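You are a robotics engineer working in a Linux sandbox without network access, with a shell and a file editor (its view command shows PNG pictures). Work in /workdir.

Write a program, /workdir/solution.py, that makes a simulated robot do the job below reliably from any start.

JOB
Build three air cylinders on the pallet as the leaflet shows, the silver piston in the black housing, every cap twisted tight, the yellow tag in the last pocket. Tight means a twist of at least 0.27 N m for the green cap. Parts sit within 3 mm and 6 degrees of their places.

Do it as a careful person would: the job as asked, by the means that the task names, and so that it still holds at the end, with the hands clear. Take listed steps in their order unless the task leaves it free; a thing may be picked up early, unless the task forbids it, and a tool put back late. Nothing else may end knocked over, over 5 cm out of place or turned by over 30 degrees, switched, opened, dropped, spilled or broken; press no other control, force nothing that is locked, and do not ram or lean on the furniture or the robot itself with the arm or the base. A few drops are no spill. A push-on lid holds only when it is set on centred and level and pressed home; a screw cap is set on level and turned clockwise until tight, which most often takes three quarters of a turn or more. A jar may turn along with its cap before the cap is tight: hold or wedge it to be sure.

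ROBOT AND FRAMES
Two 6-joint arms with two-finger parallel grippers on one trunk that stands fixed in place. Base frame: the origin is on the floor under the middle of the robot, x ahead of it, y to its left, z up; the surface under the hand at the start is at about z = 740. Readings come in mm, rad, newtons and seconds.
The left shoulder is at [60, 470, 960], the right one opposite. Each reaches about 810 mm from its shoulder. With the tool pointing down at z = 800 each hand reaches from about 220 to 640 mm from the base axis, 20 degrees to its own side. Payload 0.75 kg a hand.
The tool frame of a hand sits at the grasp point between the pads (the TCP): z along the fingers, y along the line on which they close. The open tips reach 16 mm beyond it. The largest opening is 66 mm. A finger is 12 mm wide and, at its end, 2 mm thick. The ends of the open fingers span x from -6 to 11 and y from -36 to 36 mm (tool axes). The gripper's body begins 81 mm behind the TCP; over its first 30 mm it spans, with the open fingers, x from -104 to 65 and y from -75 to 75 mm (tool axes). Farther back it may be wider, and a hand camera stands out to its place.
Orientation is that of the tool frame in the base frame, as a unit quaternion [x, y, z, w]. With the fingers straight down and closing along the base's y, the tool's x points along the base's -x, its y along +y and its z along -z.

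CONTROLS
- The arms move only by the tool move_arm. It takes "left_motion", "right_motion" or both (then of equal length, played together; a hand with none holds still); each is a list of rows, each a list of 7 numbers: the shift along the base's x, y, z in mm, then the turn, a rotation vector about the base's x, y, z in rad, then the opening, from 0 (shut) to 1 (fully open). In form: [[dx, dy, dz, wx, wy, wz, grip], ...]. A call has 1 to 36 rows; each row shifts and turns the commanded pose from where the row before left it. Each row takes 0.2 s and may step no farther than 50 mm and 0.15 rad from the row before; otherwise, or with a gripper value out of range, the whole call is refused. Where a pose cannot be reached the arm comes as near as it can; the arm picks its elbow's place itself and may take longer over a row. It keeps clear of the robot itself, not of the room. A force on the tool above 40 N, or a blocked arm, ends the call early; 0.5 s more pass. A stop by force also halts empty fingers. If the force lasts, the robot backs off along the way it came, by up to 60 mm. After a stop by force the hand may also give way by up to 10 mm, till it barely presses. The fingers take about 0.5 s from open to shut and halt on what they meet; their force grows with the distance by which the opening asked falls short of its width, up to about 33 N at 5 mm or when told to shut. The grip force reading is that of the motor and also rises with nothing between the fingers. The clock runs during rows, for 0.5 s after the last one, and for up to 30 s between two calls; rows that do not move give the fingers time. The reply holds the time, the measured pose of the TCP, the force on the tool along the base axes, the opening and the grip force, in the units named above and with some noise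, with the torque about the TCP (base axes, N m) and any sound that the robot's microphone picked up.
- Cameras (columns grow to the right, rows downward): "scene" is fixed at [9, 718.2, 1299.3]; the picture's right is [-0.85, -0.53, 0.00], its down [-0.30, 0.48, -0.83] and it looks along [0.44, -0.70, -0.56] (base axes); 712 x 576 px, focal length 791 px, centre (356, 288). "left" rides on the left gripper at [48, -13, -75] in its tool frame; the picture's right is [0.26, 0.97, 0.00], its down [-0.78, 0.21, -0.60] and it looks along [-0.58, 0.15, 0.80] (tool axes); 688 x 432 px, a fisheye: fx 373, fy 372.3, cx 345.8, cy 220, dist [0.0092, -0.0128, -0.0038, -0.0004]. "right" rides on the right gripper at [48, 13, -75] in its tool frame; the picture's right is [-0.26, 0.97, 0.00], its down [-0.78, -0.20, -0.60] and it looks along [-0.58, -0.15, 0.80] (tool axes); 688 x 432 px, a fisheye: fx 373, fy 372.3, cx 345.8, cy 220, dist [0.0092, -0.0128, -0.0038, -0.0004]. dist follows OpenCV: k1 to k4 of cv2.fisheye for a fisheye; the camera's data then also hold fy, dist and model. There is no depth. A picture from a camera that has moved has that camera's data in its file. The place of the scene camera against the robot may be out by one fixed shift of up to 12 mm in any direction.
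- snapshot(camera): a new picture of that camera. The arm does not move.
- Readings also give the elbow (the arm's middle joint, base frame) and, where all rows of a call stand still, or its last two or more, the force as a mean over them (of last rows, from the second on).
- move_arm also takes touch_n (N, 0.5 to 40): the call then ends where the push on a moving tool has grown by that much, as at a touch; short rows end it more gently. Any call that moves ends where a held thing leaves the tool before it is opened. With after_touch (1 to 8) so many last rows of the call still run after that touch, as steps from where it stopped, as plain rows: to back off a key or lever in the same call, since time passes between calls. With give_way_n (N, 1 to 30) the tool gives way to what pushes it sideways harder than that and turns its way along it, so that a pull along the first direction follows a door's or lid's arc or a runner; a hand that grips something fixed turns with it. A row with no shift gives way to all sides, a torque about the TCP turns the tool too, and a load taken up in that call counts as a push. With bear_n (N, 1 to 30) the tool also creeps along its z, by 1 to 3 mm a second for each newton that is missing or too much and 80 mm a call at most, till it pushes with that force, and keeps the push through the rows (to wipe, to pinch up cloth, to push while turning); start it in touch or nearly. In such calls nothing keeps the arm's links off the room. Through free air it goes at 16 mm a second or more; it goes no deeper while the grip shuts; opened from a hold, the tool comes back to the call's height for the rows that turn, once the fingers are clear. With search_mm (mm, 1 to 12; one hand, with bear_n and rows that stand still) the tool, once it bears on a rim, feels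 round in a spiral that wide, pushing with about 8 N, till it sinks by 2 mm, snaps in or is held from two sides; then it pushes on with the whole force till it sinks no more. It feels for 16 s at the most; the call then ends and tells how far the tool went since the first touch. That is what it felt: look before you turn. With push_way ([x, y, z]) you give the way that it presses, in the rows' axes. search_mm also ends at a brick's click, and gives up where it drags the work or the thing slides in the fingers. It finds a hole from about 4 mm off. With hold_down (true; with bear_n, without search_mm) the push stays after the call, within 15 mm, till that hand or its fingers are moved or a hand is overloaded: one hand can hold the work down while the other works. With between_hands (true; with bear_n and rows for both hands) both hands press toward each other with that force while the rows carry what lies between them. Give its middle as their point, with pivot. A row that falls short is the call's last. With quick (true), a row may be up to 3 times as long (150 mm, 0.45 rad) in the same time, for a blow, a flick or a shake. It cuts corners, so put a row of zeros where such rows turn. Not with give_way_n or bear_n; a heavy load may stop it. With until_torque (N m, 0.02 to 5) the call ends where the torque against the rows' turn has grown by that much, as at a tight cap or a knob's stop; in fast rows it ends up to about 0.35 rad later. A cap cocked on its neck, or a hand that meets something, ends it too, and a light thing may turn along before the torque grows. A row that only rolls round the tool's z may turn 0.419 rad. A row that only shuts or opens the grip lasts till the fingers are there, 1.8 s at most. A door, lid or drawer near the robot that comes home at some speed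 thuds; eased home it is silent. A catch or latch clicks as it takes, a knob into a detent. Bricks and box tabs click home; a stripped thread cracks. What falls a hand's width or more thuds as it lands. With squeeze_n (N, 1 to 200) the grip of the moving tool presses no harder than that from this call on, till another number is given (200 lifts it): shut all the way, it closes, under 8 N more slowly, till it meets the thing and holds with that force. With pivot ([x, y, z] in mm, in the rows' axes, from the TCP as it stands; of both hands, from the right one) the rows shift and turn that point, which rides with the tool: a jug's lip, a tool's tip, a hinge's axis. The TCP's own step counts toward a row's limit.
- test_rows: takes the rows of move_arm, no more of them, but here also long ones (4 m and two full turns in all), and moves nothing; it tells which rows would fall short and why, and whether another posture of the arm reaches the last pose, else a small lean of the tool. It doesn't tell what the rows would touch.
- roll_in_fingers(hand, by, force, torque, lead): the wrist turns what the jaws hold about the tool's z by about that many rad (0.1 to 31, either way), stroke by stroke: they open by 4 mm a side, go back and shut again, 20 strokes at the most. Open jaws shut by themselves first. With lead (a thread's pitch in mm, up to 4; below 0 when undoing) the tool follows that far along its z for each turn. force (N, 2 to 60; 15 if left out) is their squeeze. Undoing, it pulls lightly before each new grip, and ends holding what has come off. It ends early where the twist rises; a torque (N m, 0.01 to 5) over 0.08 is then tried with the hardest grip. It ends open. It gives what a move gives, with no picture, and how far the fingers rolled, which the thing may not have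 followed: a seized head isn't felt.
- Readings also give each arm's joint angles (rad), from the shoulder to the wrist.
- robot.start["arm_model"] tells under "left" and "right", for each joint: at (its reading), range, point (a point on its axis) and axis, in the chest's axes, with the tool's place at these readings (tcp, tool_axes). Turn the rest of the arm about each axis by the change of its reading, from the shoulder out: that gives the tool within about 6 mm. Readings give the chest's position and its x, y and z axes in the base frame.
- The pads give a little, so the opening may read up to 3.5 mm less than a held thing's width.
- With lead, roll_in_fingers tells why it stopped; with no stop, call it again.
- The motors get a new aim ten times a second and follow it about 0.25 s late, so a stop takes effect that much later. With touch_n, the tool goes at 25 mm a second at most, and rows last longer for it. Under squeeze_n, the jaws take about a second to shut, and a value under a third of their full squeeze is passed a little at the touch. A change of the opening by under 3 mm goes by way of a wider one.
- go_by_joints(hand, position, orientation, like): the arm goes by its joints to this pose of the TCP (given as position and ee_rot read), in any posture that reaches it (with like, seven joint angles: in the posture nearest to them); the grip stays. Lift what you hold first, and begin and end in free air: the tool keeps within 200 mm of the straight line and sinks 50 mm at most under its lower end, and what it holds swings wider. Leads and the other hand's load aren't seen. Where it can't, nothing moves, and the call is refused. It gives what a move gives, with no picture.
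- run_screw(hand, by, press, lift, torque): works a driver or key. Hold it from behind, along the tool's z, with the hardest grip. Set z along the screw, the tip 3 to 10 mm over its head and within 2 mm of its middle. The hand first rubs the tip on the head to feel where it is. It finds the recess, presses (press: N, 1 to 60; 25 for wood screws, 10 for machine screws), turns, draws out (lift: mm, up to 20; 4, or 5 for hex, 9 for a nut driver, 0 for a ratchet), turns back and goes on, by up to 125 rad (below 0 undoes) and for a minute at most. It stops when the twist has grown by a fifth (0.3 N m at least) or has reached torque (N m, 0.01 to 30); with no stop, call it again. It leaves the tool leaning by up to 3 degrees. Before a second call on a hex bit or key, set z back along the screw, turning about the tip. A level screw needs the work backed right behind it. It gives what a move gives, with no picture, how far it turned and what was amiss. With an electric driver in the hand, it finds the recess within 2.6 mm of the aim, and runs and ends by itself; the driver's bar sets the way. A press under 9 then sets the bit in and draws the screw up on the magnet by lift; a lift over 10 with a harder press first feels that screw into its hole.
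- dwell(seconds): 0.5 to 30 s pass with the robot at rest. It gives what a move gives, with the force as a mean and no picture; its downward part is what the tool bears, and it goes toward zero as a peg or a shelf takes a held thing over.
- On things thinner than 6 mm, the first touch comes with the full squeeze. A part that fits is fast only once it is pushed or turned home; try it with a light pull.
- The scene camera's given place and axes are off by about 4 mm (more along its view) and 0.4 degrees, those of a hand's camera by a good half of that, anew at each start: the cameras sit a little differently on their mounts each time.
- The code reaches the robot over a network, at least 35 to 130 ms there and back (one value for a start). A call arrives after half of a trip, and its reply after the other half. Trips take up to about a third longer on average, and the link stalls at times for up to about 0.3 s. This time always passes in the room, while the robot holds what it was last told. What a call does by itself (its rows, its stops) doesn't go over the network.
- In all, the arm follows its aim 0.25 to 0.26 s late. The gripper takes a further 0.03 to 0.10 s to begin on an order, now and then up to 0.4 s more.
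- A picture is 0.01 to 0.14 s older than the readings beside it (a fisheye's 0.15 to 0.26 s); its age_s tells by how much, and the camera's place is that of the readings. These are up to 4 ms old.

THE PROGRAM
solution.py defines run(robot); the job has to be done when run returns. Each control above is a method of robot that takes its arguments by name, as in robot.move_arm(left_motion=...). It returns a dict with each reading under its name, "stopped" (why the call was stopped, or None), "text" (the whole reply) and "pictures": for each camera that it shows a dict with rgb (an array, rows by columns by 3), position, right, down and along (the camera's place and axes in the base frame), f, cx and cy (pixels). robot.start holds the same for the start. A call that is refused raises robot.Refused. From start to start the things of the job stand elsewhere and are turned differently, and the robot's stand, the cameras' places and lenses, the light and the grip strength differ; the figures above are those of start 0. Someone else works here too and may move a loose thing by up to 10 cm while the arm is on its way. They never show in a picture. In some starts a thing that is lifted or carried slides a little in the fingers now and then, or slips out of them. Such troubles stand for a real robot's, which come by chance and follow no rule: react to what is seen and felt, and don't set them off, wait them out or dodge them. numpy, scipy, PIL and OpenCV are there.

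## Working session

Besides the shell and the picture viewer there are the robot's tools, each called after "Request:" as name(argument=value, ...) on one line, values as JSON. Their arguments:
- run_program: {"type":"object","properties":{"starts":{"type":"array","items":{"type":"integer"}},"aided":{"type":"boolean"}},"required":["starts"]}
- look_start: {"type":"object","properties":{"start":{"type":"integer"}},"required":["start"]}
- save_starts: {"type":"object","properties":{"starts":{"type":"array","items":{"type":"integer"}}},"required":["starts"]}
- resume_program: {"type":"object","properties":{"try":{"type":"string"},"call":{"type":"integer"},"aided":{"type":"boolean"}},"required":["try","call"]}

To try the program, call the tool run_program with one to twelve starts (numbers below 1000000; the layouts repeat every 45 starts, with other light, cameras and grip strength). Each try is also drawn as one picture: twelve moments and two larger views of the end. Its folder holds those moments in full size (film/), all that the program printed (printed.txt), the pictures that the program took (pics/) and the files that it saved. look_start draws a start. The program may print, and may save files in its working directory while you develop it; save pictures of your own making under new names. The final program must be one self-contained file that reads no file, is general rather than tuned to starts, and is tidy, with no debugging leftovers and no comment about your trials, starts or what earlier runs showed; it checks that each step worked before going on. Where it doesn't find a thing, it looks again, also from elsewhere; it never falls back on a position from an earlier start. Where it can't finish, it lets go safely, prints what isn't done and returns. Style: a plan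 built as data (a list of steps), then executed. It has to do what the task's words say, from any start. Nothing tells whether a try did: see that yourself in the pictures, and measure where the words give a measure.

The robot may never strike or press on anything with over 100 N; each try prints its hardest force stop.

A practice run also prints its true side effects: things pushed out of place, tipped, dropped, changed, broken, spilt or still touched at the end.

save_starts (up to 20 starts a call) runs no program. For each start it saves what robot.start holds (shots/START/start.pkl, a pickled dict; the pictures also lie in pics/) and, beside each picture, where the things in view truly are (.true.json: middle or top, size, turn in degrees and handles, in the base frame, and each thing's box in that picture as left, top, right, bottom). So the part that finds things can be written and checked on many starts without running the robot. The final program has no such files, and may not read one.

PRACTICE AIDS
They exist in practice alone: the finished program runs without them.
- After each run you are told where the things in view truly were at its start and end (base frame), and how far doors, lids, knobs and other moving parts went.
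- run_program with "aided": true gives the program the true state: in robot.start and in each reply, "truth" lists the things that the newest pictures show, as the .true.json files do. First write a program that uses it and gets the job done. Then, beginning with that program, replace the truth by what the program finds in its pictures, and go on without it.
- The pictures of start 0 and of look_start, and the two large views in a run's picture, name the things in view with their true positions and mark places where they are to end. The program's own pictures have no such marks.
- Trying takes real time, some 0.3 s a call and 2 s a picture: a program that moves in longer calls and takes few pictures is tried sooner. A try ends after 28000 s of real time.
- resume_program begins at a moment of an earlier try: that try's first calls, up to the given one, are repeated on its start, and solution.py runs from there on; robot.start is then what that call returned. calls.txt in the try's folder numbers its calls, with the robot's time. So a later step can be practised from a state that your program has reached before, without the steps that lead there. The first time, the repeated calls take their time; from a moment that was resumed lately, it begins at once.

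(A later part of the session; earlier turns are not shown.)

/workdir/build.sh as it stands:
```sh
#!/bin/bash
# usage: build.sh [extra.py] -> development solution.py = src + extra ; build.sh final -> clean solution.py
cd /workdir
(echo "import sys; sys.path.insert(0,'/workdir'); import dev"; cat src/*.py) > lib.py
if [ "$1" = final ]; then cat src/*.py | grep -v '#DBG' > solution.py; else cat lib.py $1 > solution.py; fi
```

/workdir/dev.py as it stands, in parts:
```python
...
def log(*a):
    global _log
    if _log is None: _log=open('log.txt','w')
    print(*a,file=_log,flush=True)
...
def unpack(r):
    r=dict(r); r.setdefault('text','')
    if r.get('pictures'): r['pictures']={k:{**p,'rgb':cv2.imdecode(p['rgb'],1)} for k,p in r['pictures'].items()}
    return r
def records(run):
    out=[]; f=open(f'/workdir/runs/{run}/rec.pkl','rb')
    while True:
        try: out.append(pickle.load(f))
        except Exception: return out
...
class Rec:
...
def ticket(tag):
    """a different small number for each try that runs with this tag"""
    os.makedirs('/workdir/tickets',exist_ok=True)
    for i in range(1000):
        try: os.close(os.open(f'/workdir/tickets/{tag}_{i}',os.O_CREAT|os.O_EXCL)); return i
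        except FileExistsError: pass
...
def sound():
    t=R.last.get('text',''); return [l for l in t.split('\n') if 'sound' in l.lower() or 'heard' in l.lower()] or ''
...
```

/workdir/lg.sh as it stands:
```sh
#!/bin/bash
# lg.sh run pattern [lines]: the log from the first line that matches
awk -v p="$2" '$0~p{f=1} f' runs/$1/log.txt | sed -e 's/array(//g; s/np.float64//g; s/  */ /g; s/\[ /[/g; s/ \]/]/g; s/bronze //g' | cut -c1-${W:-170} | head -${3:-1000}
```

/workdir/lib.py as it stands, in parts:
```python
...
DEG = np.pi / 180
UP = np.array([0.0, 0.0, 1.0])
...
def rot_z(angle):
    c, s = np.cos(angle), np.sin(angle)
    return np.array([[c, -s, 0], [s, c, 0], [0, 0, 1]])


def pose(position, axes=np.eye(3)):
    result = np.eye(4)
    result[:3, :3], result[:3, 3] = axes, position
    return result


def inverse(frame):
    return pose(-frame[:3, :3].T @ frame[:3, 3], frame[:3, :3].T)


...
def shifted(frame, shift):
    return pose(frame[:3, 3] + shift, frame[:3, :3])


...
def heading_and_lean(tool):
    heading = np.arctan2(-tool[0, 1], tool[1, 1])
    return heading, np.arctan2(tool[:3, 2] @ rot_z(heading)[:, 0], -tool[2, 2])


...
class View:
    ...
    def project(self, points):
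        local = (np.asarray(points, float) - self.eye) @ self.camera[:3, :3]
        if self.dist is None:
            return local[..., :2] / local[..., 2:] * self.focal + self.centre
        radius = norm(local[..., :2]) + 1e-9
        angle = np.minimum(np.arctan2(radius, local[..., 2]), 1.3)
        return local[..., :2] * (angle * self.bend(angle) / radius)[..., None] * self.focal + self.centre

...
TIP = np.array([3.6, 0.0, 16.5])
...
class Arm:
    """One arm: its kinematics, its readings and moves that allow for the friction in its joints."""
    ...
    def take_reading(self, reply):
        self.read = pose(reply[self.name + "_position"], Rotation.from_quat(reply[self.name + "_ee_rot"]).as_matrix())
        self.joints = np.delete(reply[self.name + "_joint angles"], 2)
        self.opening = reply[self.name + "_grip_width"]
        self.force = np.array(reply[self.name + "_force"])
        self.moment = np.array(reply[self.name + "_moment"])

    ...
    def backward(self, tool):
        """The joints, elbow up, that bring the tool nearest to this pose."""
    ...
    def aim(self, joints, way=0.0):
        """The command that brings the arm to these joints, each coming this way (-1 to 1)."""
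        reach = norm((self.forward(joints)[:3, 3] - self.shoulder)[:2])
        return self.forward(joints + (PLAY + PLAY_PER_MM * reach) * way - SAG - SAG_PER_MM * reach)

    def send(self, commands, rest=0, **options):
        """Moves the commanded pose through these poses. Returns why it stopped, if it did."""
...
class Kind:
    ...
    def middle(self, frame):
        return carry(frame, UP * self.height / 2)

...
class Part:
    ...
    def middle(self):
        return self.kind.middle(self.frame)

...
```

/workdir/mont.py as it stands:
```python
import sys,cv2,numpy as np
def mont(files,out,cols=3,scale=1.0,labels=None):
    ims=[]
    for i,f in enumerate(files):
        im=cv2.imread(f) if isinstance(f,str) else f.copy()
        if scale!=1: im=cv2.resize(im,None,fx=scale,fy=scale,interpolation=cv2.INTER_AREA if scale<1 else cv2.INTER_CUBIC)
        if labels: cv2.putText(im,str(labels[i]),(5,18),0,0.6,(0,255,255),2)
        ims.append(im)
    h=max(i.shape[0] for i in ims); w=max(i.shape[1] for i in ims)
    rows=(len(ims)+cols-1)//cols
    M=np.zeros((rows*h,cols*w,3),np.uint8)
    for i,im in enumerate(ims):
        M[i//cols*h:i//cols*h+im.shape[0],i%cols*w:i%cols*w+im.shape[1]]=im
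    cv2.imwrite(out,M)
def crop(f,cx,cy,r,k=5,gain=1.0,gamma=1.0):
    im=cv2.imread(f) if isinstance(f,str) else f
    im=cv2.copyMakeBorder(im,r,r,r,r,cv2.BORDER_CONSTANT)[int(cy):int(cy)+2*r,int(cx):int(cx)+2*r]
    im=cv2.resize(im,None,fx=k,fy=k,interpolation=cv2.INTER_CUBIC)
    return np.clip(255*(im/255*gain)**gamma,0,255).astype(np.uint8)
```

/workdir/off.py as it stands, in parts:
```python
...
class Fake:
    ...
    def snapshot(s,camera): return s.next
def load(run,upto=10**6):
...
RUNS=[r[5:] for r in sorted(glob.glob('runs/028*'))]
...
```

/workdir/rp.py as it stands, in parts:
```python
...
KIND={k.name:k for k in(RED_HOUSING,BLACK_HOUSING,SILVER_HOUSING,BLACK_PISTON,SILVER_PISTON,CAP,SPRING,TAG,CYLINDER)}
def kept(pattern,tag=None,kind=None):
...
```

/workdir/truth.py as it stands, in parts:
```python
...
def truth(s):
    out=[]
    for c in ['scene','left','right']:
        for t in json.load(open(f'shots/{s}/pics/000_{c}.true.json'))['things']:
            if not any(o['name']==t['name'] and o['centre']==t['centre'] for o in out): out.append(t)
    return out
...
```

```bash
cd /workdir && for r in runs/01[6-9]* runs/02[0-5]*; do echo "== $r"; grep -E "THETA|STROKE|twist" $r/log.txt | sed 's/  */ /g; s/\[ /[/g; s/pallet.*//' | cut -c1-150 | tail -12; done | head -170
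```

```text
== runs/016_start101
 THETA 16.0 housing [465.0, 68.0, 783.0] -57.0 0 
 THETA 17.0 housing [464.0, 67.0, 783.0] -56.0 0 
113 twist right tip [458.58 59.25 778.5 ] hl [54. 24.] w 36.2 21.2 F [4.5 6. 19.9] M [-0.06 0.03 0.3 ] None
 THETA 16.0 housing [465.0, 68.0, 783.0] -57.0 0 
115 twist right tip [455.66 59.97 778.55] hl [37.94 22.98] w 36.2 21.2 F [-5.7 -10.6 20.7] M [0.05 -0.21 0.37] None
 THETA 15.0 housing [465.0, 67.0, 783.0] -74.0 0 
 THETA 15.0 housing [465.0, 67.0, 783.0] -74.0 0 
130 twist right tip [460.69 60.38 778.81] hl [53.51 24.56] w 38.6 21.2 F [12.5 15.6 23.5] M [0.17 0.13 0.32] None
 THETA 14.0 housing [464.0, 65.0, 783.0] -88.0 0 
132 twist right tip [457.73 58.57 778.84] hl [37.84 22.84] w 38.8 21.0 F [-6.5 -13.1 24.9] M [-0.05 -0.27 0.3 ] None
 THETA 14.0 housing [462.0, 62.0, 784.0] -103.0 1 
 THETA 15.0 housing [463.0, 63.0, 783.0] -102.0 0 
== runs/016_start11
 THETA 50.0 housing [464.0, 67.0, 783.0] -2.0 0 
96 twist right tip [470.29 70.67 803.68] hl [36.9 25.64] w 31.1 0.0 F [-5.8 -10.9 23.8] M [0.14 -0.08 0.2 ] None
 THETA 50.0 housing [464.0, 67.0, 783.0] -18.0 1 
 THETA 50.0 housing [464.0, 68.0, 783.0] -18.0 0 
107 twist right tip [467.04 71.5 803.41] hl [52.82 27.35] w 31.1 0.0 F [9.7 12.7 30.2] M [-0.1 0.29 0.17] None
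 THETA 57.0 housing [464.0, 67.0, 783.0] -25.0 0 
109 twist right tip [467.88 69.04 803.57] hl [36.18 25.95] w 31.1 0.0 F [-8.5 -15.4 27.7] M [0.2 -0.09 0.17] None
 THETA 56.0 housing [463.0, 66.0, 783.0] -42.0 1 
 THETA 57.0 housing [463.0, 66.0, 783.0] -42.0 0 
122 twist right tip [465.6 71.11 804.49] hl [62.95 27.26] w 31.1 0.1 F [0.8 1. 1.1] M [0. -0.06 -0.01] stopped in row 3 (right hand): the force on the
 THETA 59.0 housing [463.0, 65.0, 783.0] -44.0 0 
 THETA 60.0 housing [462.0, 65.0, 783.0] -43.0 0 
== runs/016_start146
 THETA 30.0 housing [464.0, 71.0, 783.0] -36.0 0 
 THETA 30.0 housing [464.0, 71.0, 783.0] -36.0 0 
110 twist left tip [463.18 71.76 797.38] hl [-43.82 0.01] w 38.7 22.7 F [-6.5 5.3 24.1] M [-0.1 0. 0.25] None
 THETA 36.0 housing [464.0, 71.0, 783.0] -45.0 0 
112 twist left tip [463.51 71.88 797.28] hl [-60.08 0.02] w 38.7 22.6 F [1.4 -1.7 27. ] M [0.25 -0.07 0.21] None
 THETA 38.0 housing [464.0, 71.0, 783.0] -59.0 0 
 THETA 38.0 housing [464.0, 71.0, 783.0] -59.0 0 
126 twist left tip [463.38 71.47 797.57] hl [-43.71 0.01] w 38.4 22.5 F [-7.6 6.5 24.1] M [-0.11 -0.2 0.25] None
 THETA 39.0 housing [463.0, 71.0, 783.0] -71.0 0 
128 twist left tip [463.69 71.46 797.35] hl [-59.76 0.53] w 38.6 23.1 F [11.8 -12.5 28.8] M [0.43 0.04 0.26] None
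 THETA 39.0 housing [463.0, 71.0, 783.0] -87.0 0 
 THETA 39.0 housing [464.0, 71.0, 783.0] -87.0 0 
== runs/016_start191
 THETA 56.0 housing [464.0, 71.0, 783.0] -17.0 0 
 THETA 56.0 housing [464.0, 71.0, 783.0] -17.0 0 
107 twist left tip [463.9 70.17 801.15] hl [-43.68 0.38] w 31.6 0.0 F [-5.1 4. 24.7] M [0.07 -0.09 0.22] None
 THETA 63.0 housing [464.0, 70.0, 783.0] -25.0 1 
109 twist left tip [463.69 70.75 801.06] hl [-60.05 0.48] w 31.6 0.0 F [-6.6 6.3 24.8] M [0.04 -0.27 0.21] None
 THETA 63.0 housing [464.0, 71.0, 783.0] -40.0 1 
 THETA 63.0 housing [464.0, 71.0, 783.0] -39.0 0 
121 twist left tip [463.96 69.92 800.88] hl [-43.68 0.13] w 31.6 0.0 F [-9.2 9.3 31.5] M [-0.01 -0.06 0.23] None
 THETA 64.0 housing [464.0, 70.0, 783.0] -53.0 0 
123 twist left tip [464.4 69.91 800.78] hl [-59.73 0.27] w 31.6 0.1 F [-1.6 2.4 34.4] M [0.24 -0.18 0.22] None
 THETA 65.0 housing [464.0, 71.0, 783.0] -68.0 0 
 THETA 65.0 housing [465.0, 70.0, 783.0] -68.0 0 
== runs/016_start236
 THETA 47.0 housing [465.0, 68.0, 783.0] -10.0 0 
97 twist right tip [469.64 70.05 804.55] hl [37.32 25.5 ] w 31.0 0.0 F [-8.1 -14.9 23.2] M [0.24 -0.08 0.16] None
 THETA 60.0 housing [464.0, 67.0, 783.0] -12.0 1 
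 THETA 60.0 housing [464.0, 67.0, 783.0] -12.0 0 
109 twist right tip [468.95 71.52 804.25] hl [52.79 27.48] w 31.0 0.1 F [10.5 12.2 30.5] M [0.06 0.1 0.18] None
 THETA 69.0 housing [464.0, 67.0, 783.0] -19.0 0 
111 twist right tip [469.84 68.85 804.47] hl [36.05 26.23] w 31.0 0.2 F [-8.7 -16.7 29.1] M [0.19 -0.16 0.19] None
 THETA 68.0 housing [464.0, 66.0, 783.0] -36.0 1 
 THETA 69.0 housing [464.0, 66.0, 783.0] -36.0 0 
124 twist right tip [467.05 72.79 807.84] hl [64.97 27.85] w 31.0 0.1 F [-12.6 -15.7 0.9] M [0.12 -0.18 -0.03] stopped in row 3 (right hand): the forc
 THETA 71.0 housing [463.0, 65.0, 783.0] -37.0 0 
 THETA 71.0 housing [463.0, 65.0, 783.0] -37.0 0 
== runs/016_start56
 THETA 47.0 housing [465.0, 70.0, 783.0] -25.0 0 
 THETA 47.0 housing [465.0, 70.0, 783.0] -25.0 0 
105 twist left tip [465.79 69.27 801.55] hl [-43.92 0.1 ] w 31.7 0.1 F [-5.2 4.3 27.7] M [-0.01 -0.08 0.24] None
 THETA 53.0 housing [465.0, 70.0, 783.0] -34.0 0 
107 twist left tip [465.75 69.24 801.23] hl [-59.62 0.29] w 31.7 0.1 F [0.8 -1. 30.2] M [-0.02 -0.07 0.2 ] None
 THETA 55.0 housing [465.0, 70.0, 783.0] -47.0 0 
 THETA 55.0 housing [466.0, 70.0, 783.0] -47.0 0 
118 twist left tip [465.15 69.15 801.44] hl [-43.77 0.03] w 31.7 0.1 F [-9.3 9.1 30.7] M [-0.01 -0.17 0.2 ] None
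 THETA 57.0 housing [464.0, 70.0, 783.0] -60.0 0 
120 twist left tip [465.16 69.21 801.44] hl [-59.78 0.21] w 31.7 0.2 F [-11.1 10. 30.7] M [0.08 -0.24 0.22] None
 THETA 60.0 housing [465.0, 70.0, 783.0] -73.0 0 
 THETA 60.0 housing [465.0, 70.0, 783.0] -72.0 0 
== runs/017_start101
85 twist left tip [470.16 65.31 801.29] hl [-51.08 0.01] w 29.8 0.1 F [-5.4 5.6 30.6] M [0.06 0. 0.23] None
 THETA 57.0 housing [465.0, 71.0, 783.0] -22.0 0 
STROKE 30 28 (0, 0) (0, 0) None
93 twist left tip [472.06 60.79 801.44] hl [-50.32 0.52] w 23.6 0.1 F [-4. 5.3 31.9] M [0.11 -0.01 0.24] None
 THETA 60.0 housing [466.0, 70.0, 783.0] -44.0 1 
STROKE 30 28 (0, 0) (0, 0) None
102 twist left tip [476.08 60.75 801.38] hl [-50.85 0.32] w 17.3 0.0 F [2.4 -1.7 34. ] M [0.4 0.13 0.21] None
 THETA 61.0 housing [466.0, 70.0, 783.0] -60.0 1 
STROKE 30 24 (0, 0) (0, 0) 0.27
106 twist left tip [473.53 58.71 801.44] hl [-73.26 0.99] w 17.6 0.2 F [11.3 -11.6 32. ] M [0.41 0.16 0.13] None
 THETA 61.0 housing [466.0, 69.0, 783.0] -74.0 1 
 THETA 60.0 housing [466.0, 69.0, 783.0] -75.0 0 
== runs/017_start11
85 twist left tip [464.16 70. 801.7 ] hl [-21.88 0.2 ] w 31.6 0.1 F [-1.8 2.5 3. ] M [-0.03 0.02 -0.04] stopped in row 3 (left hand): the torque grew 
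 THETA 54.0 housing [465.0, 70.0, 783.0] -5.0 0 
STROKE 32 20 (0, 0) (0, 0) 0.22
89 twist left tip [464.02 69.29 801.79] hl [-33.71 0.26] w 31.7 0.3 F [-4.6 4.4 2.1] M [-0.09 -0.09 0. ] stopped in row 5 (left hand): the torque grew
 THETA 57.0 housing [464.0, 70.0, 783.0] -14.0 0 
STROKE 32 20 (0, 0) (0, 0) 0.25
93 twist left tip [464.06 69.47 801.91] hl [-45.28 0.17] w 31.7 0.0 F [-7.3 7.7 0.8] M [-0.18 -0.14 -0.01] stopped in row 4 (left hand): the force on 
 THETA 60.0 housing [465.0, 70.0, 783.0] -23.0 0 
STROKE 32 20 (0, 0) (0, 0) 0.28
97 twist left tip [464.54 69.69 801.63] hl [-60.77 0.02] w 31.5 0.0 F [-4.4 5.5 1.7] M [-0.1 -0.1 -0.03] stopped in row 5 (left hand): the force on th
 THETA 59.0 housing [465.0, 70.0, 783.0] -39.0 0 
 THETA 59.0 housing [465.0, 70.0, 783.0] -39.0 0 
== runs/017_start146
84 twist left tip [471.75 64.3 801.34] hl [-5.96 -0.87] w 26.3 4.4 F [5.5 3.5 32.5] M [0.86 0.19 0.12] None
 THETA 52.0 housing [465.0, 65.0, 783.0] -10.0 1 
STROKE 30 24 (0, 7) (0, 0) None
88 twist left tip [480.7 71.68 801.19] hl [-30.03 0.37] w 25.8 4.0 F [-2.7 -8.5 29.4] M [-0.14 0.57 0.16] None
 THETA 52.0 housing [469.0, 73.0, 783.0] -13.0 1 
STROKE 30 24 (0, 11) (0, 0) None
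92 twist left tip [517.55 104.64 802.45] hl [-50.34 0.87] w 25.2 0.6 F [12.2 -18.8 28.9] M [0.03 0.6 0.26] None
 THETA 52.0 housing [502.0, 110.0, 783.0] -11.0 0 
STROKE 30 24 (0, 11) (0, 0) 0.27
96 twist left tip [546.56 134.49 803.2 ] hl [-71.14 0.58] w 24.5 0.1 F [5.3 -9.5 25.6] M [0.07 0.38 0.18] None
 THETA 52.0 housing [520.0, 136.0, 784.0] -5.0 2 
 THETA 52.0 housing [520.0, 136.0, 783.0] -4.0 0 
== runs/017_start191
81 twist left tip [467.11 70.73 800.86] hl [-37.97 0.24] w 31.4 0.2 F [9.7 -11.2 28. ] M [0.06 0.4 0.18] None
 THETA 52.0 housing [464.0, 70.0, 783.0] -22.0 0 
STROKE 30 24 (0, 0) (0.3, 0) None
85 twist left tip [468.35 68.61 800.57] hl [-60.6 0.86] w 31.5 0.2 F [6.8 -7.2 28.5] M [0.01 0.28 0.23] None
 THETA 54.0 housing [464.0, 70.0, 783.0] -43.0 1 
STROKE 30 24 (0, 0) (0.45, 0) None
89 twist left tip [467.09 63.98 800.88] hl [-83.65 1.35] w 31.1 0.0 F [11.9 -14.6 29. ] M [0.32 0.59 0.16] None
 THETA 53.0 housing [464.0, 69.0, 783.0] -56.0 1 
STROKE 30 24 (0, 0) (0.45, 0) 0.27
93 twist left tip [465.04 58.35 800.95] hl [-106.98 1.67] w 31.3 0.1 F [8.8 -11.9 30.9] M [0.56 0.52 0.08] None
 THETA 54.0 housing [464.0, 69.0, 783.0] -61.0 1 
 THETA 54.0 housing [464.0, 70.0, 783.0] -61.0 0 
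== runs/017_start236
86 twist left tip [470.58 71.09 801.41] hl [-39.61 1.13] w 32.3 3.5 F [1.9 -11.5 31.9] M [-0.31 0.81 0.26] None
 THETA 51.0 housing [465.0, 75.0, 783.0] -8.0 1 
STROKE 30 24 (0, 9) (0, 0) None
90 twist left tip [496.12 90.55 802.43] hl [-60.65 1.77] w 31.3 0.8 F [10.5 -17.4 29.7] M [0.04 0.64 0.27] None
 THETA 52.0 housing [483.0, 96.0, 783.0] -8.0 0 
STROKE 30 24 (0, 13) (0, 0) None
94 twist left tip [535.29 127.14 803.87] hl [-81.2 1.24] w 30.9 0.1 F [9.2 -12.4 27.8] M [0.2 0.64 0.25] None
 THETA 52.0 housing [521.0, 139.0, 783.0] -4.0 1 
STROKE 30 24 (0, 13) (0, 0) 0.27
98 twist left tip [553.57 139.18 804.63] hl [-103.54 1.09] w 30.7 0.0 F [6.4 -9. 26.6] M [0.49 0.54 0.17] None
 THETA 52.0 housing [540.0, 158.0, 783.0] -1.0 1 
 THETA 51.0 housing [540.0, 157.0, 783.0] 0.0 0 
== runs/017_start56
83 twist left tip [459.36 71.96 801.13] hl [-38.68 -1.11] w 31.3 0.0 F [9.9 -10.4 34.6] M [0.28 0.1 0.22] None
 THETA 55.0 housing [463.0, 70.0, 783.0] -11.0 0 
STROKE 30 24 (-9, 0) (0, 0) None
87 twist left tip [456.17 78.48 801.21] hl [-61.2 -2.26] w 30.9 0.1 F [-1.8 -5.6 32.4] M [0.06 0.27 0.27] None
 THETA 56.0 housing [461.0, 73.0, 783.0] -23.0 0 
STROKE 30 24 (-13, 0) (0, 0) None
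91 twist left tip [456.36 87.69 802.52] hl [-68.91 -4.02] w 31.3 0.1 F [-7.4 8.3 1. ] M [0.01 -0.09 -0.01] stopped in row 4 (left hand): the force on 
 THETA 61.0 housing [461.0, 82.0, 784.0] -27.0 0 
STROKE 30 24 (-13, 0) (0, 0) 0.27
95 twist left tip [460.38 100.2 802.66] hl [-75.24 -6.56] w 31.3 0.1 F [-9.1 9.6 -0.3] M [-0.09 -0.21 -0.03] stopped in row 3 (left hand): the force o
 THETA 60.0 housing [464.0, 94.0, 784.0] -35.0 0 
 THETA 60.0 housing [464.0, 93.0, 783.0] -35.0 0 
== runs/018_start11
 THETA 0.0 housing [465.0, 69.0, 783.0] 28.0 0 
STROKE 16 56 (0, 0) (0, 0) None
73 twist left tip [465.36 68.85 801.39] hl [10.13 -0.69] w 31.6 0.3 F [-9.7 6.1 15.7] M [0.06 -0.14 0.08] None
 THETA 53.0 housing [465.0, 69.0, 783.0] 26.0 0 
 THETA 53.0 housing [466.0, 69.0, 783.0] 26.0 0 
 THETA 53.0 housing [466.0, 69.0, 783.0] 26.0 0 
== runs/019_start11
 THETA 0.0 housing [465.0, 69.0, 783.0] 28.0 0 
== runs/020_start11
124 twist left tip [466.16 73.41 800.43] hl [55.04 -0.98] w 32.9 0.2 F [-6.4 6.4 29.4] M [-0.25 -0.2 0.18] None
 THETA 74.0 housing [467.0, 68.0, 783.0] -20.0 1 
STROKE 30 20 (0, 0) (0, 0) None
128 twist left tip [470.21 76.69 800.65] hl [36.15 -0.79] w 32.8 0.1 F [-6.5 6.8 28.6] M [-0.42 -0.12 0.14] None
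```

```bash
cd /workdir && cat > exp34.py <<'E'

def run(robot):
    from dev import log
    old=dev.records('033_start2'); live=robot.start
    class F: start=dev.unpack(old[0][2])
    L,R=Arm(F,'left'),Arm(F,'right'); L.other,R.other=R,L
    robot=dev.Rec(robot); dev.R=robot
    for a in(L,R): a.robot=robot; a.take_reading(live); a.command=a.aim(a.backward(a.read)); a.grip=0.0
    K=dev.ticket('e34'); press=[2.5,6,1.0,2.5][K]; log('press',press)
    def tr():
        robot.snapshot(camera='left'); log('     ',[(t['name'][:3],t['centre'],t['foot_top_z'],t['yaw'],t['tilt']) for t in robot.truth if t['centre'][2]>880 and t['name'] in('green cap','red housing')])
    axis=pose(TIP)
    L.send([shifted(L.command,-press*UP)],rest=1); log(L.force,R.force,L.read[:3,3],R.read[:3,3]); tr()
    for k in range(26):
        L.send([L.command@axis@pose([0,0,0],rot_z(4*DEG))@inverse(axis)])
        lag=(L.backward(L.command)-L.backward(L.read))[5]
        log('h %.1f tau %.2f lag %.3f'%(heading_and_lean(L.read)[0]/DEG,L.moment@L.read[:3,2],lag),'z %.1f %.1f'%(L.read[2,3],R.read[2,3]),'helper',R.moment,L.force,R.force,dev.sound())
        if k%3==2: tr()
        if abs(lag)>0.14: break
    tr()
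E
./build.sh exp34.py; sed -n 344,347p runs/033_start2/calls.txt; python - <<'E'
import dev
R=dev.records('033_start2')
for n in range(343,348): print(n,R[n][0],str(R[n][1])[:150])
E
```

```text
344 553.5 s snapshot
345 554.5 s move_arm
346 555.3 s move_arm
347 556.1 s move_arm
343 move_arm {'left_motion': [[0.07091199413201821, 0.4167950114302883, -0.04781956671729404, 0.001648659747028788, -0.00061736936320679, 8.71886020111339e-06, 0.7
344 snapshot {'camera': 'left'}
345 move_arm {'left_motion': [[0.0, 0.0, 0.0, 0.0, 0.0, 0.0, 0.0]]}
346 move_arm {'left_motion': [[-0.016994735579771714, -0.313384313950408, -0.011613621070296176, 0.003410007459299118, 0.003044619301279396, -0.08714664443973451, 
347 move_arm {'left_motion': [[-0.04424112082955389, -0.3106730846261385, -0.01258503788562848, 0.003410007459299121, 0.003044619301279392, -0.08714664443973451, 0
```

Request:
resume_program(try="033_start2", call=345, aided=true)

```text
start 2: the program ran to its end; ended at 576 s after 37 calls; force stops 0; side effects: ac red is still touched; ac cap1 is still touched; picture: runs/034_start2/film.png
truly, at the start (base frame, mm): assembly pallet middle [425.0, 19.0, 757.0], turned -18.0 degrees; red housing middle [264.0, 2.0, 752.0], turned -120.0 degrees; black piston middle [277.0, -186.0, 750.0], turned 125.0 degrees; bronze spring middle [305.0, -137.0, 762.0], turned -84.0 degrees; black housing middle [243.0, -71.0, 752.0], turned -82.0 degrees; silver piston middle [324.0, -106.0, 750.0], turned 20.0 degrees; bronze spring middle [457.0, -198.0, 748.0], turned -18.0 degrees; silver housing middle [409.0, 240.0, 752.0], turned 172.0 degrees; black piston middle [266.0, 108.0, 750.0], turned -23.0 degrees; bronze spring middle [273.0, 69.0, 748.0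], turned 26.0 degrees; yellow data tag middle [204.0, 130.0, 749.0], turned -96.0 degrees; green cap middle [323.0, 158.0, 765.0], turned -91.0 degrees; green cap middle [395.0, 157.0, 765.0], turned -91.0 degrees; green cap middle [467.0, 155.0, 765.0], turned -91.0 degrees; piston holder middle [340.0, -145.0, 750.0], turned -90.0 degrees; cap holder middle [395.0, 157.0, 752.0], turned -91.0 degrees
truly, at the end (base frame, mm): assembly pallet middle [426.0, 19.0, 757.0], turned -18.0 degrees; red housing middle [341.0, 54.0, 915.0], turned 123.0 degrees; black piston middle [472.0, -31.0, 784.0], turned -27.0 degrees; bronze spring middle [471.0, -29.0, 786.0], turned 13.0 degrees; black housing middle [494.0, 35.0, 783.0], turned -11.0 degrees; silver piston middle [494.0, 35.0, 784.0], turned 17.0 degrees; bronze spring middle [494.0, 35.0, 786.0], turned -77.0 degrees; silver housing middle [472.0, -32.0, 783.0], turned 54.0 degrees; yellow data tag middle [204.0, 130.0, 749.0], turned -96.0 degrees; green cap middle [323.0, 158.0, 765.0], turned -91.0 degrees; green cap middle [341.0, 51.0, 928.0], turned -173.0 degrees; green cap middle [467.0, 155.0, 765.0], turned -91.0 degrees; cap holder middle [395.0, 157.0, 752.0], turned -91.0 degrees; piston holder middle [340.0, -145.0, 750.0], turned -90.0 degrees; leaflet middle [687.0, 52.0, 873.0], turned -95.0 degrees; red t-shirt middle [433.0, 368.0, 764.0]
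```

```bash
cd /workdir && W=200 ./lg.sh 034_start2 "press" 150
```

```text
press 2.5
[3.3 -4.2 3.5] [-0.8 -1.2 -0.4] [349.1 57.4 950.8] [335.6 47.8 912.2]
 [('red', [338.0, 55.0, 914.0], [896.0, 933.0], 123.0, 13), ('gre', [338.0, 52.0, 927.0], [918.0, 936.0], -173.0, 13)]
h -4.4 tau -0.03 lag -0.005 z 949.8 912.4 helper [-0.22 -0.07 -0.03] [4.4 -5.9 2.6] [-0.8 -0.6 0.1] 
h -8.3 tau -0.03 lag -0.006 z 949.7 912.4 helper [-0.16 -0.04 -0.03] [-3.5 4.1 -1.] [-0.7 -0.9 0.] 
h -12.4 tau -0.01 lag -0.005 z 949.7 912.6 helper [-0.16 -0.11 -0.03] [-0.2 0.5 1.] [-1. -0.2 -0.3] 
 [('red', [338.0, 55.0, 915.0], [896.0, 933.0], 123.0, 13), ('gre', [338.0, 52.0, 927.0], [919.0, 936.0], -173.0, 13)]
h -16.3 tau -0.01 lag -0.007 z 949.7 912.7 helper [-0.11 -0.03 0.01] [-1.1 0. 1.4] [-0.1 0.3 0.5] 
h -20.5 tau -0.03 lag -0.004 z 949.6 912.7 helper [-0.09 -0.04 0.02] [0. -1.7 1.3] [1. 0.5 0.4] 
h -24.5 tau -0.03 lag -0.005 z 949.7 912.8 helper [-0.03 0. 0.01] [-0.2 -0.4 0.] [-0.8 0.2 -0.7] 
 [('red', [338.0, 55.0, 915.0], [897.0, 933.0], 123.0, 14), ('gre', [338.0, 52.0, 928.0], [919.0, 936.0], -173.0, 13)]
h -28.6 tau -0.04 lag -0.003 z 949.8 912.8 helper [-0.07 0.01 0.06] [-4. 5.9 -1.1] [-0.6 0.3 0.3] 
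h -32.5 tau -0.01 lag -0.005 z 949.9 912.9 helper [-0.06 0. 0.07] [-2.9 3.7 -0.1] [-0.7 -0.7 0.] 
h -36.4 tau -0.01 lag -0.007 z 950.2 912.9 helper [-0.12 -0.02 0.03] [-4.2 5. -0.6] [-0.2 0.3 0.9] 
 [('red', [338.0, 56.0, 915.0], [897.0, 934.0], 123.0, 14), ('gre', [338.0, 53.0, 928.0], [919.0, 936.0], -173.0, 13)]
h -40.8 tau -0.02 lag -0.002 z 950.5 913.2 helper [-0.11 -0.03 0.02] [-1.3 1.5 1.3] [0.1 0.2 -0.3] 
h -44.5 tau -0.03 lag -0.007 z 950.5 913.2 helper [-0.08 -0.02 0.05] [-0.2 0.9 1.9] [0.7 1.1 0.] 
h -48.7 tau 0.02 lag -0.004 z 950.2 913.2 helper [-0.07 0.02 0.02] [-2.3 1.7 1.6] [0.5 0.7 1.2] 
 [('red', [338.0, 56.0, 915.0], [897.0, 934.0], 123.0, 14), ('gre', [338.0, 53.0, 928.0], [919.0, 937.0], -173.0, 13)]
h -52.4 tau -0.03 lag -0.009 z 950.2 913.3 helper [-0.06 -0.01 0.03] [-0.8 1.4 1.7] [-0.6 -0.2 0.] 
h -56.8 tau 0.00 lag -0.004 z 950.5 913.3 helper [-0.07 0. 0.05] [0.2 -0.4 2.3] [-0.9 0.2 -0.1] 
h -60.5 tau -0.01 lag -0.008 z 950.6 913.3 helper [-0.15 -0.04 0.] [-2.8 3.5 0.3] [0.2 0.6 0.2] 
 [('red', [338.0, 55.0, 915.0], [897.0, 934.0], 123.0, 14), ('gre', [338.0, 52.0, 928.0], [919.0, 937.0], -173.0, 14)]
h -64.7 tau -0.01 lag -0.006 z 950.7 913.3 helper [-0.04 -0.02 0.03] [-0.8 -0.1 2.3] [-0.1 1.1 0.9] 
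h -68.5 tau -0.03 lag -0.008 z 950.6 913.3 helper [-0.03 -0.01 0.04] [0.1 -1.6 3.4] [-0.4 0.3 -0.2] 
h -72.6 tau -0.02 lag -0.008 z 950.7 913.3 helper [-0.07 0. 0.01] [-5. 6.8 -1.8] [-0.5 1.3 0.4] 
 [('red', [339.0, 55.0, 915.0], [897.0, 934.0], 123.0, 14), ('gre', [339.0, 52.0, 928.0], [919.0, 937.0], -173.0, 13)]
h -76.5 tau -0.02 lag -0.010 z 950.8 913.3 helper [-0.08 -0.03 0.02] [-6.1 6.5 -1.3] [0.8 0.7 -0.1] 
h -80.8 tau -0.02 lag -0.005 z 950.8 913.4 helper [-0.02 -0.03 0.09] [-2.7 2.1 0.] [0.7 -0.3 0.9] 
h -84.9 tau -0.01 lag -0.006 z 950.8 913.5 helper [-0.05 -0.02 0.03] [-1. -0.6 2.] [0. -0.2 -0.4] 
 [('red', [339.0, 55.0, 915.0], [897.0, 934.0], 123.0, 14), ('gre', [340.0, 52.0, 928.0], [919.0, 937.0], -173.0, 13)]
h -89.0 tau -0.02 lag -0.003 z 950.9 913.5 helper [-0.11 -0.03 -0.01] [-5.9 7.8 -2.5] [0.7 0.7 -0.2] 
h -92.6 tau -0.02 lag -0.010 z 950.8 913.5 helper [-0.03 -0.01 0.05] [3.5 -6.8 5.4] [0.5 1.1 -0.2] 
h -96.4 tau -0.01 lag -0.014 z 950.9 913.3 helper [-0.05 -0.01 0.03] [-2.1 -0.3 0.9] [1.2 0.9 -0.1] 
 [('red', [340.0, 55.0, 915.0], [897.0, 934.0], 123.0, 14), ('gre', [340.0, 52.0, 928.0], [919.0, 937.0], -173.0, 13)]
h -100.6 tau -0.02 lag -0.010 z 950.8 913.3 helper [0. 0.01 0.05] [1.7 -4.9 3.2] [1.2 0.3 -0.2] 
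h -104.8 tau -0.01 lag -0.005 z 950.8 913.3 helper [0.01 0.02 0.04] [3.2 -7.6 3.7] [0. -0.2 -0.4] 
 [('red', [341.0, 54.0, 915.0], [897.0, 934.0], 123.0, 14), ('gre', [341.0, 51.0, 928.0], [919.0, 937.0], -173.0, 13)]
```

```bash
cd /workdir; for r in runs/032* runs/033* runs/028_start{1,10,16,19,20,25}; do echo $r $(stat -c %y $r/solution.py | cut -c12-19) $(stat -c %y $r/log.txt $r/film.png 2>/dev/null| cut -c12-19) $(grep "=====" $r/log.txt | tail -1 | sed 's/.*call/call/'); done
```

```text
runs/032_start11 21:00:28 21:09:05 00:00:00 call 186 sim 306 real 497
runs/032_start2 21:00:28 21:17:40 00:00:00 call 338 sim 552 real 898
runs/032_start6 21:00:28 21:09:12 00:00:00 call 122 sim 214 real 369
runs/033_start11 21:23:10 21:25:42 00:00:00 call 31 sim 46 real 122
runs/033_start2 21:23:09 21:41:21 00:00:00 call 405 sim 619 real 945
runs/028_start1 19:20:31 19:24:20 00:00:00
runs/028_start10 19:19:25 19:23:07 00:00:00
runs/028_start16 19:19:25 19:23:34 00:00:00
runs/028_start19
runs/028_start20 19:19:56 19:23:43 00:00:00
runs/028_start25stat: cannot statx 'runs/028_start19/solution.py': No such file or directory
grep: runs/028_start19/log.txt: No such file or directory
stat: cannot statx 'runs/028_start25/solution.py': No such file or directory
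grep: runs/028_start25/log.txt: No such file or directory
```

```bash
cd /workdir && for r in runs/032* runs/033_start2; do echo $r; grep -A1 " check" $r/log.txt | sed -e 's/  */ /g; s/\[ /[/g; s/|.*//' | grep -v "^--" | paste - - | sed -e 's/(.*) //; s/\t/ /' | cut -c1-160; done
```

```text
runs/032_start11
56 check red housing None 162 194 [1.26 -1.14 -0.87 0.59 -0.01 0. ] red housing [466, 68, 783] y-138.0 t0  ledges 2 1.14
79 check black housing 123 194 [0.27 -0.85 0.04 -3.47 0.06 -0. ] black housing [466, -50, 783] y92.0 t0  ledges 112 1.08
102 check silver housing 115 158 [0.21 -0.81 0.74 -0.9 -1.12 -0. ] silver housing [395, -50, 783] y-74.0 t0  ledges 67 1.09
132 check black piston None 156 194 [0.87 -0.21 -0.26 -0.26 0.12 -0. ] red housing [466, 68, 783] y-137.0 t0   ledges 3 0.59
158 check silver piston 134 194 [0.34 0.23 -1.06 -0.3 0.01 -0. ] black housing [465, -50, 783] y92.0 t0   ledges 114 0.78
186 check black piston 120 158 [-0.48 -0.71 -0.03 -0.04 0.77 -0. ] silver housing [395, -50, 783] y-74.0 t0   ledges 66 0.94
runs/032_start2
54 check red housing 159 194 [-0.02 -0.46 -0.71 -0.05 0.08 0. ] red housing [379, 71, 783] y-120.0 t0  ledges 19 1.16
104 check black housing 124 194 [0.27 -0.18 -0.89 0.85 0.18 -0. ] black housing [492, 34, 783] y-6.0 t0  ledges 12 0.77
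131 check silver housing None 111 158 [-1.25 0.16 1. 0.42 0.76 0. ] silver housing [470, -33, 783] y51.0 t0  ledges 70 1.00
152 check black piston 166 194 [-0.56 -0.6 -0.57 0.32 0.04 0. ] red housing [379, 71, 783] y-120.0 t0   ledges 19 1.24
188 check silver piston 132 188 [0.41 -0.64 -0.2 1.02 0.62 -0. ] black housing [494, 34, 783] y-7.0 t0   ledges 12 1.38
213 check black piston 88 150 [-1.43 0.13 -0.81 0.2 -0.74 -0. ] black piston [470, -32, 784] y-41.0 t0   ledges 70 1.11
311 check spring 171 194 [-0.78 -0.47 -0.51 -0.13 -0.12 0. ] red housing [380, 70, 783] y-121.0 t0   ledges 19 1.11
338 check spring None 105 194 [1.73 3.2 -0.38 -0.84 -0.17 -0. ] black housing [493, 34, 783] y-8.0 t0   ledges 23 0.65
runs/032_start6
53 check red housing 157 194 [0.38 0.09 -0.01 -0.42 0.02 -0. ] red housing [498, -67, 783] y-166.0 t0  ledges 94 0.91
78 check black housing 130 194 [0.17 -0.08 -1.15 0.01 -0.02 0. ] black housing [405, 7, 783] y14.0 t0  ledges 33 1.02
100 check silver housing 92 150 [-0.64 0.45 -0.77 -0.5 -0.89 0. ] silver housing [448, 62, 783] y153.0 t0  ledges 53 0.79
122 check black piston 157 194 [-0.52 -0.29 -0.48 -0.35 0.2 -0. ] red housing [497, -68, 783] y-165.0 t0   ledges 95 0.91
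runs/033_start2
55 check red housing 150 194 [-0.49 0.07 -0.49 -0.21 -0.11 -0. ] red housing [378, 71, 783] y-120.0 t0  ledges 19 1.19
100 check black housing 122 194 [0.04 -1.26 -0.99 -0.16 0.77 -0. ] black housing [492, 34, 783] y-6.0 t0  ledges 12 0.83
132 check silver housing None 100 158 [1.58 -1.79 1.04 0.28 0.99 -0. ] silver housing [473, -35, 783] y52.0 t0  ledges 72 0.96
153 check black piston 169 194 [-0.17 -0.56 -0.89 -0.1 -0.5 -0. ] red housing [380, 69, 783] y-119.0 t0   ledges 20 1.20
175 check silver piston 130 194 [-0.93 -0.62 -0.22 1.14 0.12 -0. ] black housing [493, 32, 783] y-5.0 t0   ledges 14 1.25
210 check black piston 86 150 [-1.5 -0.42 -0.52 0.46 -0.56 0. ] black piston [472, -35, 784] y-43.0 t0   ledges 72 1.11
232 check spring 168 194 [0.51 -0.71 -1.19 -0.14 0.02 0. ] red housing [381, 69, 783] y-123.0 t0   ledges 16 1.13
266 check spring None 111 194 [-0.34 1.27 -0.34 -0.85 0.1 -0. ] black housing [493, 32, 783] y-5.0 t0   ledges 18 0.66
288 check spring 99 150 [-0.6 -0.63 -0.02 0.44 -0.86 0. ] black piston [472, -35, 784] y-43.0 t0   ledges 72 0.70
316 check green cap call 316 sim 512 real 725
405 check cylinder call 405 sim 619 real 945
```

```bash
cd /workdir && cat > t4.py <<'E'
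from rp import *
ims=[]
for v in kept('033_start2',['check','held','pocket']):
    if v.n in range(405,440) or (v.tag=='check' and v.n<135):
        if v.tag=='pocket': continue
        k=KIND[v.k['kind']]; f=v.k['frame']; c=v.project(k.middle(f)).astype(int)
        ims.append(crop(v.rgb[...,::-1].copy(),*c,85,3,1.2,0.6))
mont(ims[:6],'v/a.png',3)
E
python t4.py
```

```text
(no output)
```

View /workdir/v/a.png

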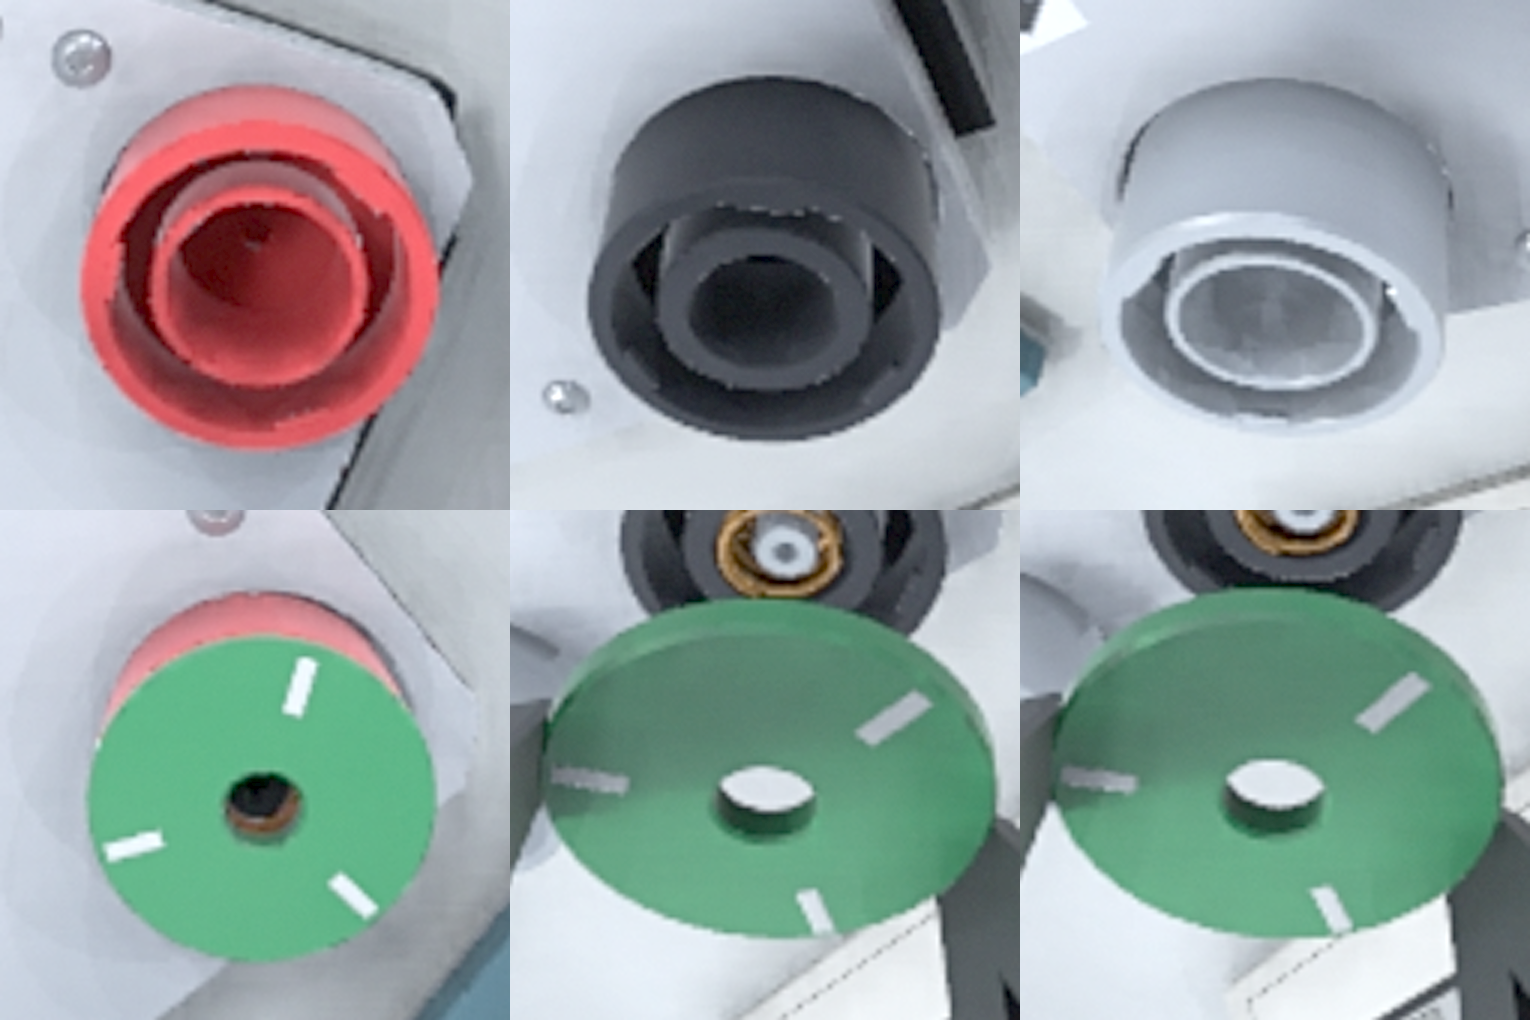

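```bash
cd /workdir && cat truth.py; python - <<'E'
from truth import *
import collections
for s in range(45):
    T=truth(s); c=collections.Counter(t['name'] for t in T)
    n=sum(v for k,v in c.items() if k.split()[-1] in('piston','spring','housing','tag','cap'))
    print(s,n,[k for k in('leaflet','piston holder','cap holder','red t-shirt','assembly pallet') if k not in c],end='; ')
print([t for t in truth(16) if t['name'] in('leaflet','piston holder','cap holder','red t-shirt','bronze spring','silver piston')])
print(set(t['name'] for s in range(45) for t in truth(s)))
E
```

```text
import json,pickle,numpy as np
def truth(s):
    out=[]
    for c in ['scene','left','right']:
        for t in json.load(open(f'shots/{s}/pics/000_{c}.true.json'))['things']:
            if not any(o['name']==t['name'] and o['centre']==t['centre'] for o in out): out.append(t)
    return out
def start(s): return pickle.load(open(f'shots/{s}/start.pkl','rb'))
0 13 ['leaflet', 'red t-shirt']; 1 13 ['leaflet', 'red t-shirt']; 2 13 ['leaflet', 'red t-shirt']; 3 13 ['leaflet', 'red t-shirt']; 4 13 ['leaflet', 'red t-shirt']; 5 13 ['leaflet', 'red t-shirt']; 6 13 ['leaflet', 'red t-shirt']; 7 13 ['leaflet', 'red t-shirt']; 8 13 ['leaflet', 'piston holder']; 9 13 ['leaflet', 'red t-shirt']; 10 13 ['leaflet', 'red t-shirt']; 11 13 ['leaflet', 'piston holder']; 12 13 ['leaflet', 'red t-shirt']; 13 13 ['leaflet', 'red t-shirt']; 14 13 ['leaflet', 'red t-shirt']; 15 13 ['leaflet', 'red t-shirt']; 16 13 ['leaflet', 'red t-shirt']; 17 13 ['leaflet', 'red t-shirt']; 18 13 ['leaflet', 'red t-shirt']; 19 13 ['leaflet', 'red t-shirt']; 20 13 ['leaflet', 'red t-shirt']; 21 13 ['leaflet', 'red t-shirt']; 22 13 ['leaflet', 'red t-shirt']; 23 13 ['leaflet', 'red t-shirt']; 24 13 ['leaflet', 'red t-shirt']; 25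 13 ['leaflet', 'red t-shirt']; 26 13 ['leaflet', 'red t-shirt']; 27 13 ['leaflet', 'red t-shirt']; 28 13 ['leaflet', 'red t-shirt']; 29 13 ['leaflet', 'piston holder', 'red t-shirt']; 30 13 ['leaflet', 'red t-shirt']; 31 13 ['leaflet', 'red t-shirt']; 32 13 ['leaflet', 'red t-shirt']; 33 13 ['leaflet', 'red t-shirt']; 34 13 ['leaflet', 'red t-shirt']; 35 13 ['leaflet', 'red t-shirt']; 36 13 ['leaflet', 'red t-shirt']; 37 13 ['leaflet', 'red t-shirt']; 38 13 ['leaflet', 'red t-shirt']; 39 13 ['leaflet', 'red t-shirt']; 40 13 ['leaflet', 'piston holder']; 41 13 ['leaflet', 'red t-shirt']; 42 13 ['leaflet', 'red t-shirt']; 43 13 ['leaflet', 'red t-shirt']; 44 13 ['leaflet', 'red t-shirt']; [{'name': 'bronze spring', 'centre': [240.0, -55.0, 747.0], 'size': [15.0, 15.0, 17.0], 'yaw': 2.0, 'tilt': 90, 'foot_top_z': [739.0, 756.0], 'box': [272, 509, 294, 536]}, {'name': 'silver piston', 'centre': [492.0, 71.0, 750.0], 'size': [15.0, 15.0, 21.0], 'yaw': 172.0, 'tilt': 0, 'foot_top_z': [740.0, 761.0], 'box': [484, 397, 499, 419]}, {'name': 'bronze spring', 'centre': [334.0, -45.0, 748.0], 'size': [15.0, 15.0, 17.0], 'yaw': -81.0, 'tilt': 0, 'foot_top_z': [740.0, 757.0], 'box': [378, 483, 395, 508]}, {'name': 'bronze spring', 'centre': [511.0, -49.0, 748.0], 'size': [15.0, 15.0, 17.0], 'yaw': -127.0, 'tilt': 0, 'foot_top_z': [740.0, 757.0], 'box': [560, 454, 578, 478]}, {'name': 'piston holder', 'centre': [340.0, 5.0, 750.0], 'size': [50.0, 300.0, 21.0], 'yaw': -90.0, 'tilt': 0, 'foot_top_z': [740.0, 761.0], 'box': [209, 424, 532, 514]}, {'name': 'cap holder', 'centre': [351.0, 305.0, 752.0], 'size': [56.0, 200.0, 25.0], 'yaw': -85.0, 'tilt': 0, 'foot_top_z': [740.0, 765.0], 'box': [230, 323, 390, 366]}]
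{'bronze spring', 'black housing', 'silver housing', 'yellow data tag', 'green cap', 'red t-shirt', 'white breadboard', 'red housing', 'cap holder', 'assembly pallet', 'silver piston', 'black piston', 'piston holder'}
```

```bash
cd /workdir && python - <<'E'
from truth import *
from off import *
for s in range(45):
    for t in truth(s):
        if 'bread' in t['name'] or 'shirt' in t['name']: print(s,t['name'],t['centre'],t['size'],t.get('yaw'))
for run in RUNS:
    l,h,c=pickle.load(open('v/bench_%s.pkl'%run,'rb')); s=int(run.split('start')[1]); p=[t for t in truth(s) if 'pallet' in t['name']][0]
    print(s,l[:2,3],l[:2,3]-p['centre'][:2],'%.0f'%(np.arctan2(l[1,1],l[0,1])/DEG),p['yaw'],[(b.centre.round(),np.round(b.half)) for b in h],len(c))
E
```

```text
Traceback (most recent call last):
  File "<stdin>", line 5, in <module>
KeyError: 'size'
```

```bash
cd /workdir && python - <<'E'
from truth import *
from off import *
for s in range(45):
    for t in truth(s):
        if 'bread' in t['name'] or 'shirt' in t['name']: print(s,t)
for run in RUNS:
    l,h,c=pickle.load(open('v/bench_%s.pkl'%run,'rb')); s=int(run.split('start')[1]); p=[t for t in truth(s) if 'pallet' in t['name']][0]
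    print(s,l[:2,3],l[:2,3]-p['centre'][:2],'%.0f'%(np.arctan2(l[1,1],l[0,1])/DEG),p['yaw'],[(*b.centre.round().tolist(),*np.round(b.half).tolist()) for b in h],len(c))
E
```

```text
8 {'name': 'red t-shirt', 'centre': [483.0, 468.0, 764.0], 'corners': [[646.0, 573.0, 745.0], [254.0, 506.0, 779.0], [245.0, 457.0, 755.0], [612.0, 370.0, 785.0]], 'top_z': 820.0, 'box': [249, 130, 499, 227]}
11 {'name': 'red t-shirt', 'centre': [483.0, 368.0, 764.0], 'corners': [[646.0, 473.0, 745.0], [254.0, 406.0, 779.0], [245.0, 357.0, 755.0], [612.0, 270.0, 785.0]], 'top_z': 820.0, 'box': [44, 455, 478, 576]}
29 {'name': 'white breadboard', 'centre': [610.0, -573.0, 746.0], 'size': [204.0, 114.0, 13.0], 'yaw': -90.0, 'tilt': 0, 'foot_top_z': [740.0, 753.0], 'box': [488, 116, 601, 167]}
40 {'name': 'red t-shirt', 'centre': [483.0, 418.0, 764.0], 'corners': [[646.0, 523.0, 745.0], [254.0, 456.0, 779.0], [245.0, 407.0, 755.0], [612.0, 320.0, 785.0]], 'top_z': 820.0, 'box': [0, 111, 137, 461]}
1 [ 637.6  -100.48] [221.6   -2.48] 2 -89.0 [(448.0, 81.0, 30.0, 101.0), (392.0, -261.0, 149.0, 25.0)] 73
10 [610.45  62.05] [180.45   2.05] 4 -90.0 [(411.0, 201.0, 101.0, 29.0), (374.0, -118.0, 149.0, 27.0)] 62
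16 [573.22 159.21] [183.22   2.21] 1 -93.0 [(349.0, 303.0, 100.0, 35.0), (340.0, 8.0, 148.0, 26.0)] 25
20 [632.97  82.1 ] [222.97   1.1 ] 5 -91.0 [(437.0, 257.0, 103.0, 30.0), (365.0, -100.0, 148.0, 25.0)] 57
26 [676.32  69.99] [209.32  -0.01] 0 81.0 [(529.0, 221.0, 104.0, 28.0), (439.0, -94.0, 149.0, 25.0)] 62
29 [637.56 110.55] [157.56   0.55] 1 -90.0 [(431.0, 300.0, 33.0, 99.0), (442.0, -44.0, 25.0, 149.0)] 43
35 [638.32 104.75] [185.32   3.75] -2 164.0 [(467.0, 284.0, 34.0, 100.0), (392.0, -40.0, 26.0, 148.0)] 50
38 [647.77  32.77] [144.77  -0.23] 4 179.0 [(470.0, 180.0, 101.0, 30.0), (435.0, -144.0, 26.0, 149.0)] 64
4 [572.16 163.66] [165.16   2.66] -1 -80.0 [(376.0, 332.0, 101.0, 32.0), (346.0, 7.0, 142.0, 26.0)] 27
42 [642.07 -70.5 ] [199.07   3.5 ] -5 85.0 [(413.0, 69.0, 99.0, 29.0), (431.0, -268.0, 149.0, 25.0)] 77
43 [621.63   8.55] [194.63  -1.45] -10 -88.0 [(474.0, 144.0, 102.0, 28.0), (361.0, -130.0, 25.0, 148.0)] 73
5 [645.73  15.41] [194.73   3.41] -5 -97.0 [(418.0, 208.0, 101.0, 29.0), (396.0, -143.0, 149.0, 26.0)] 70
```

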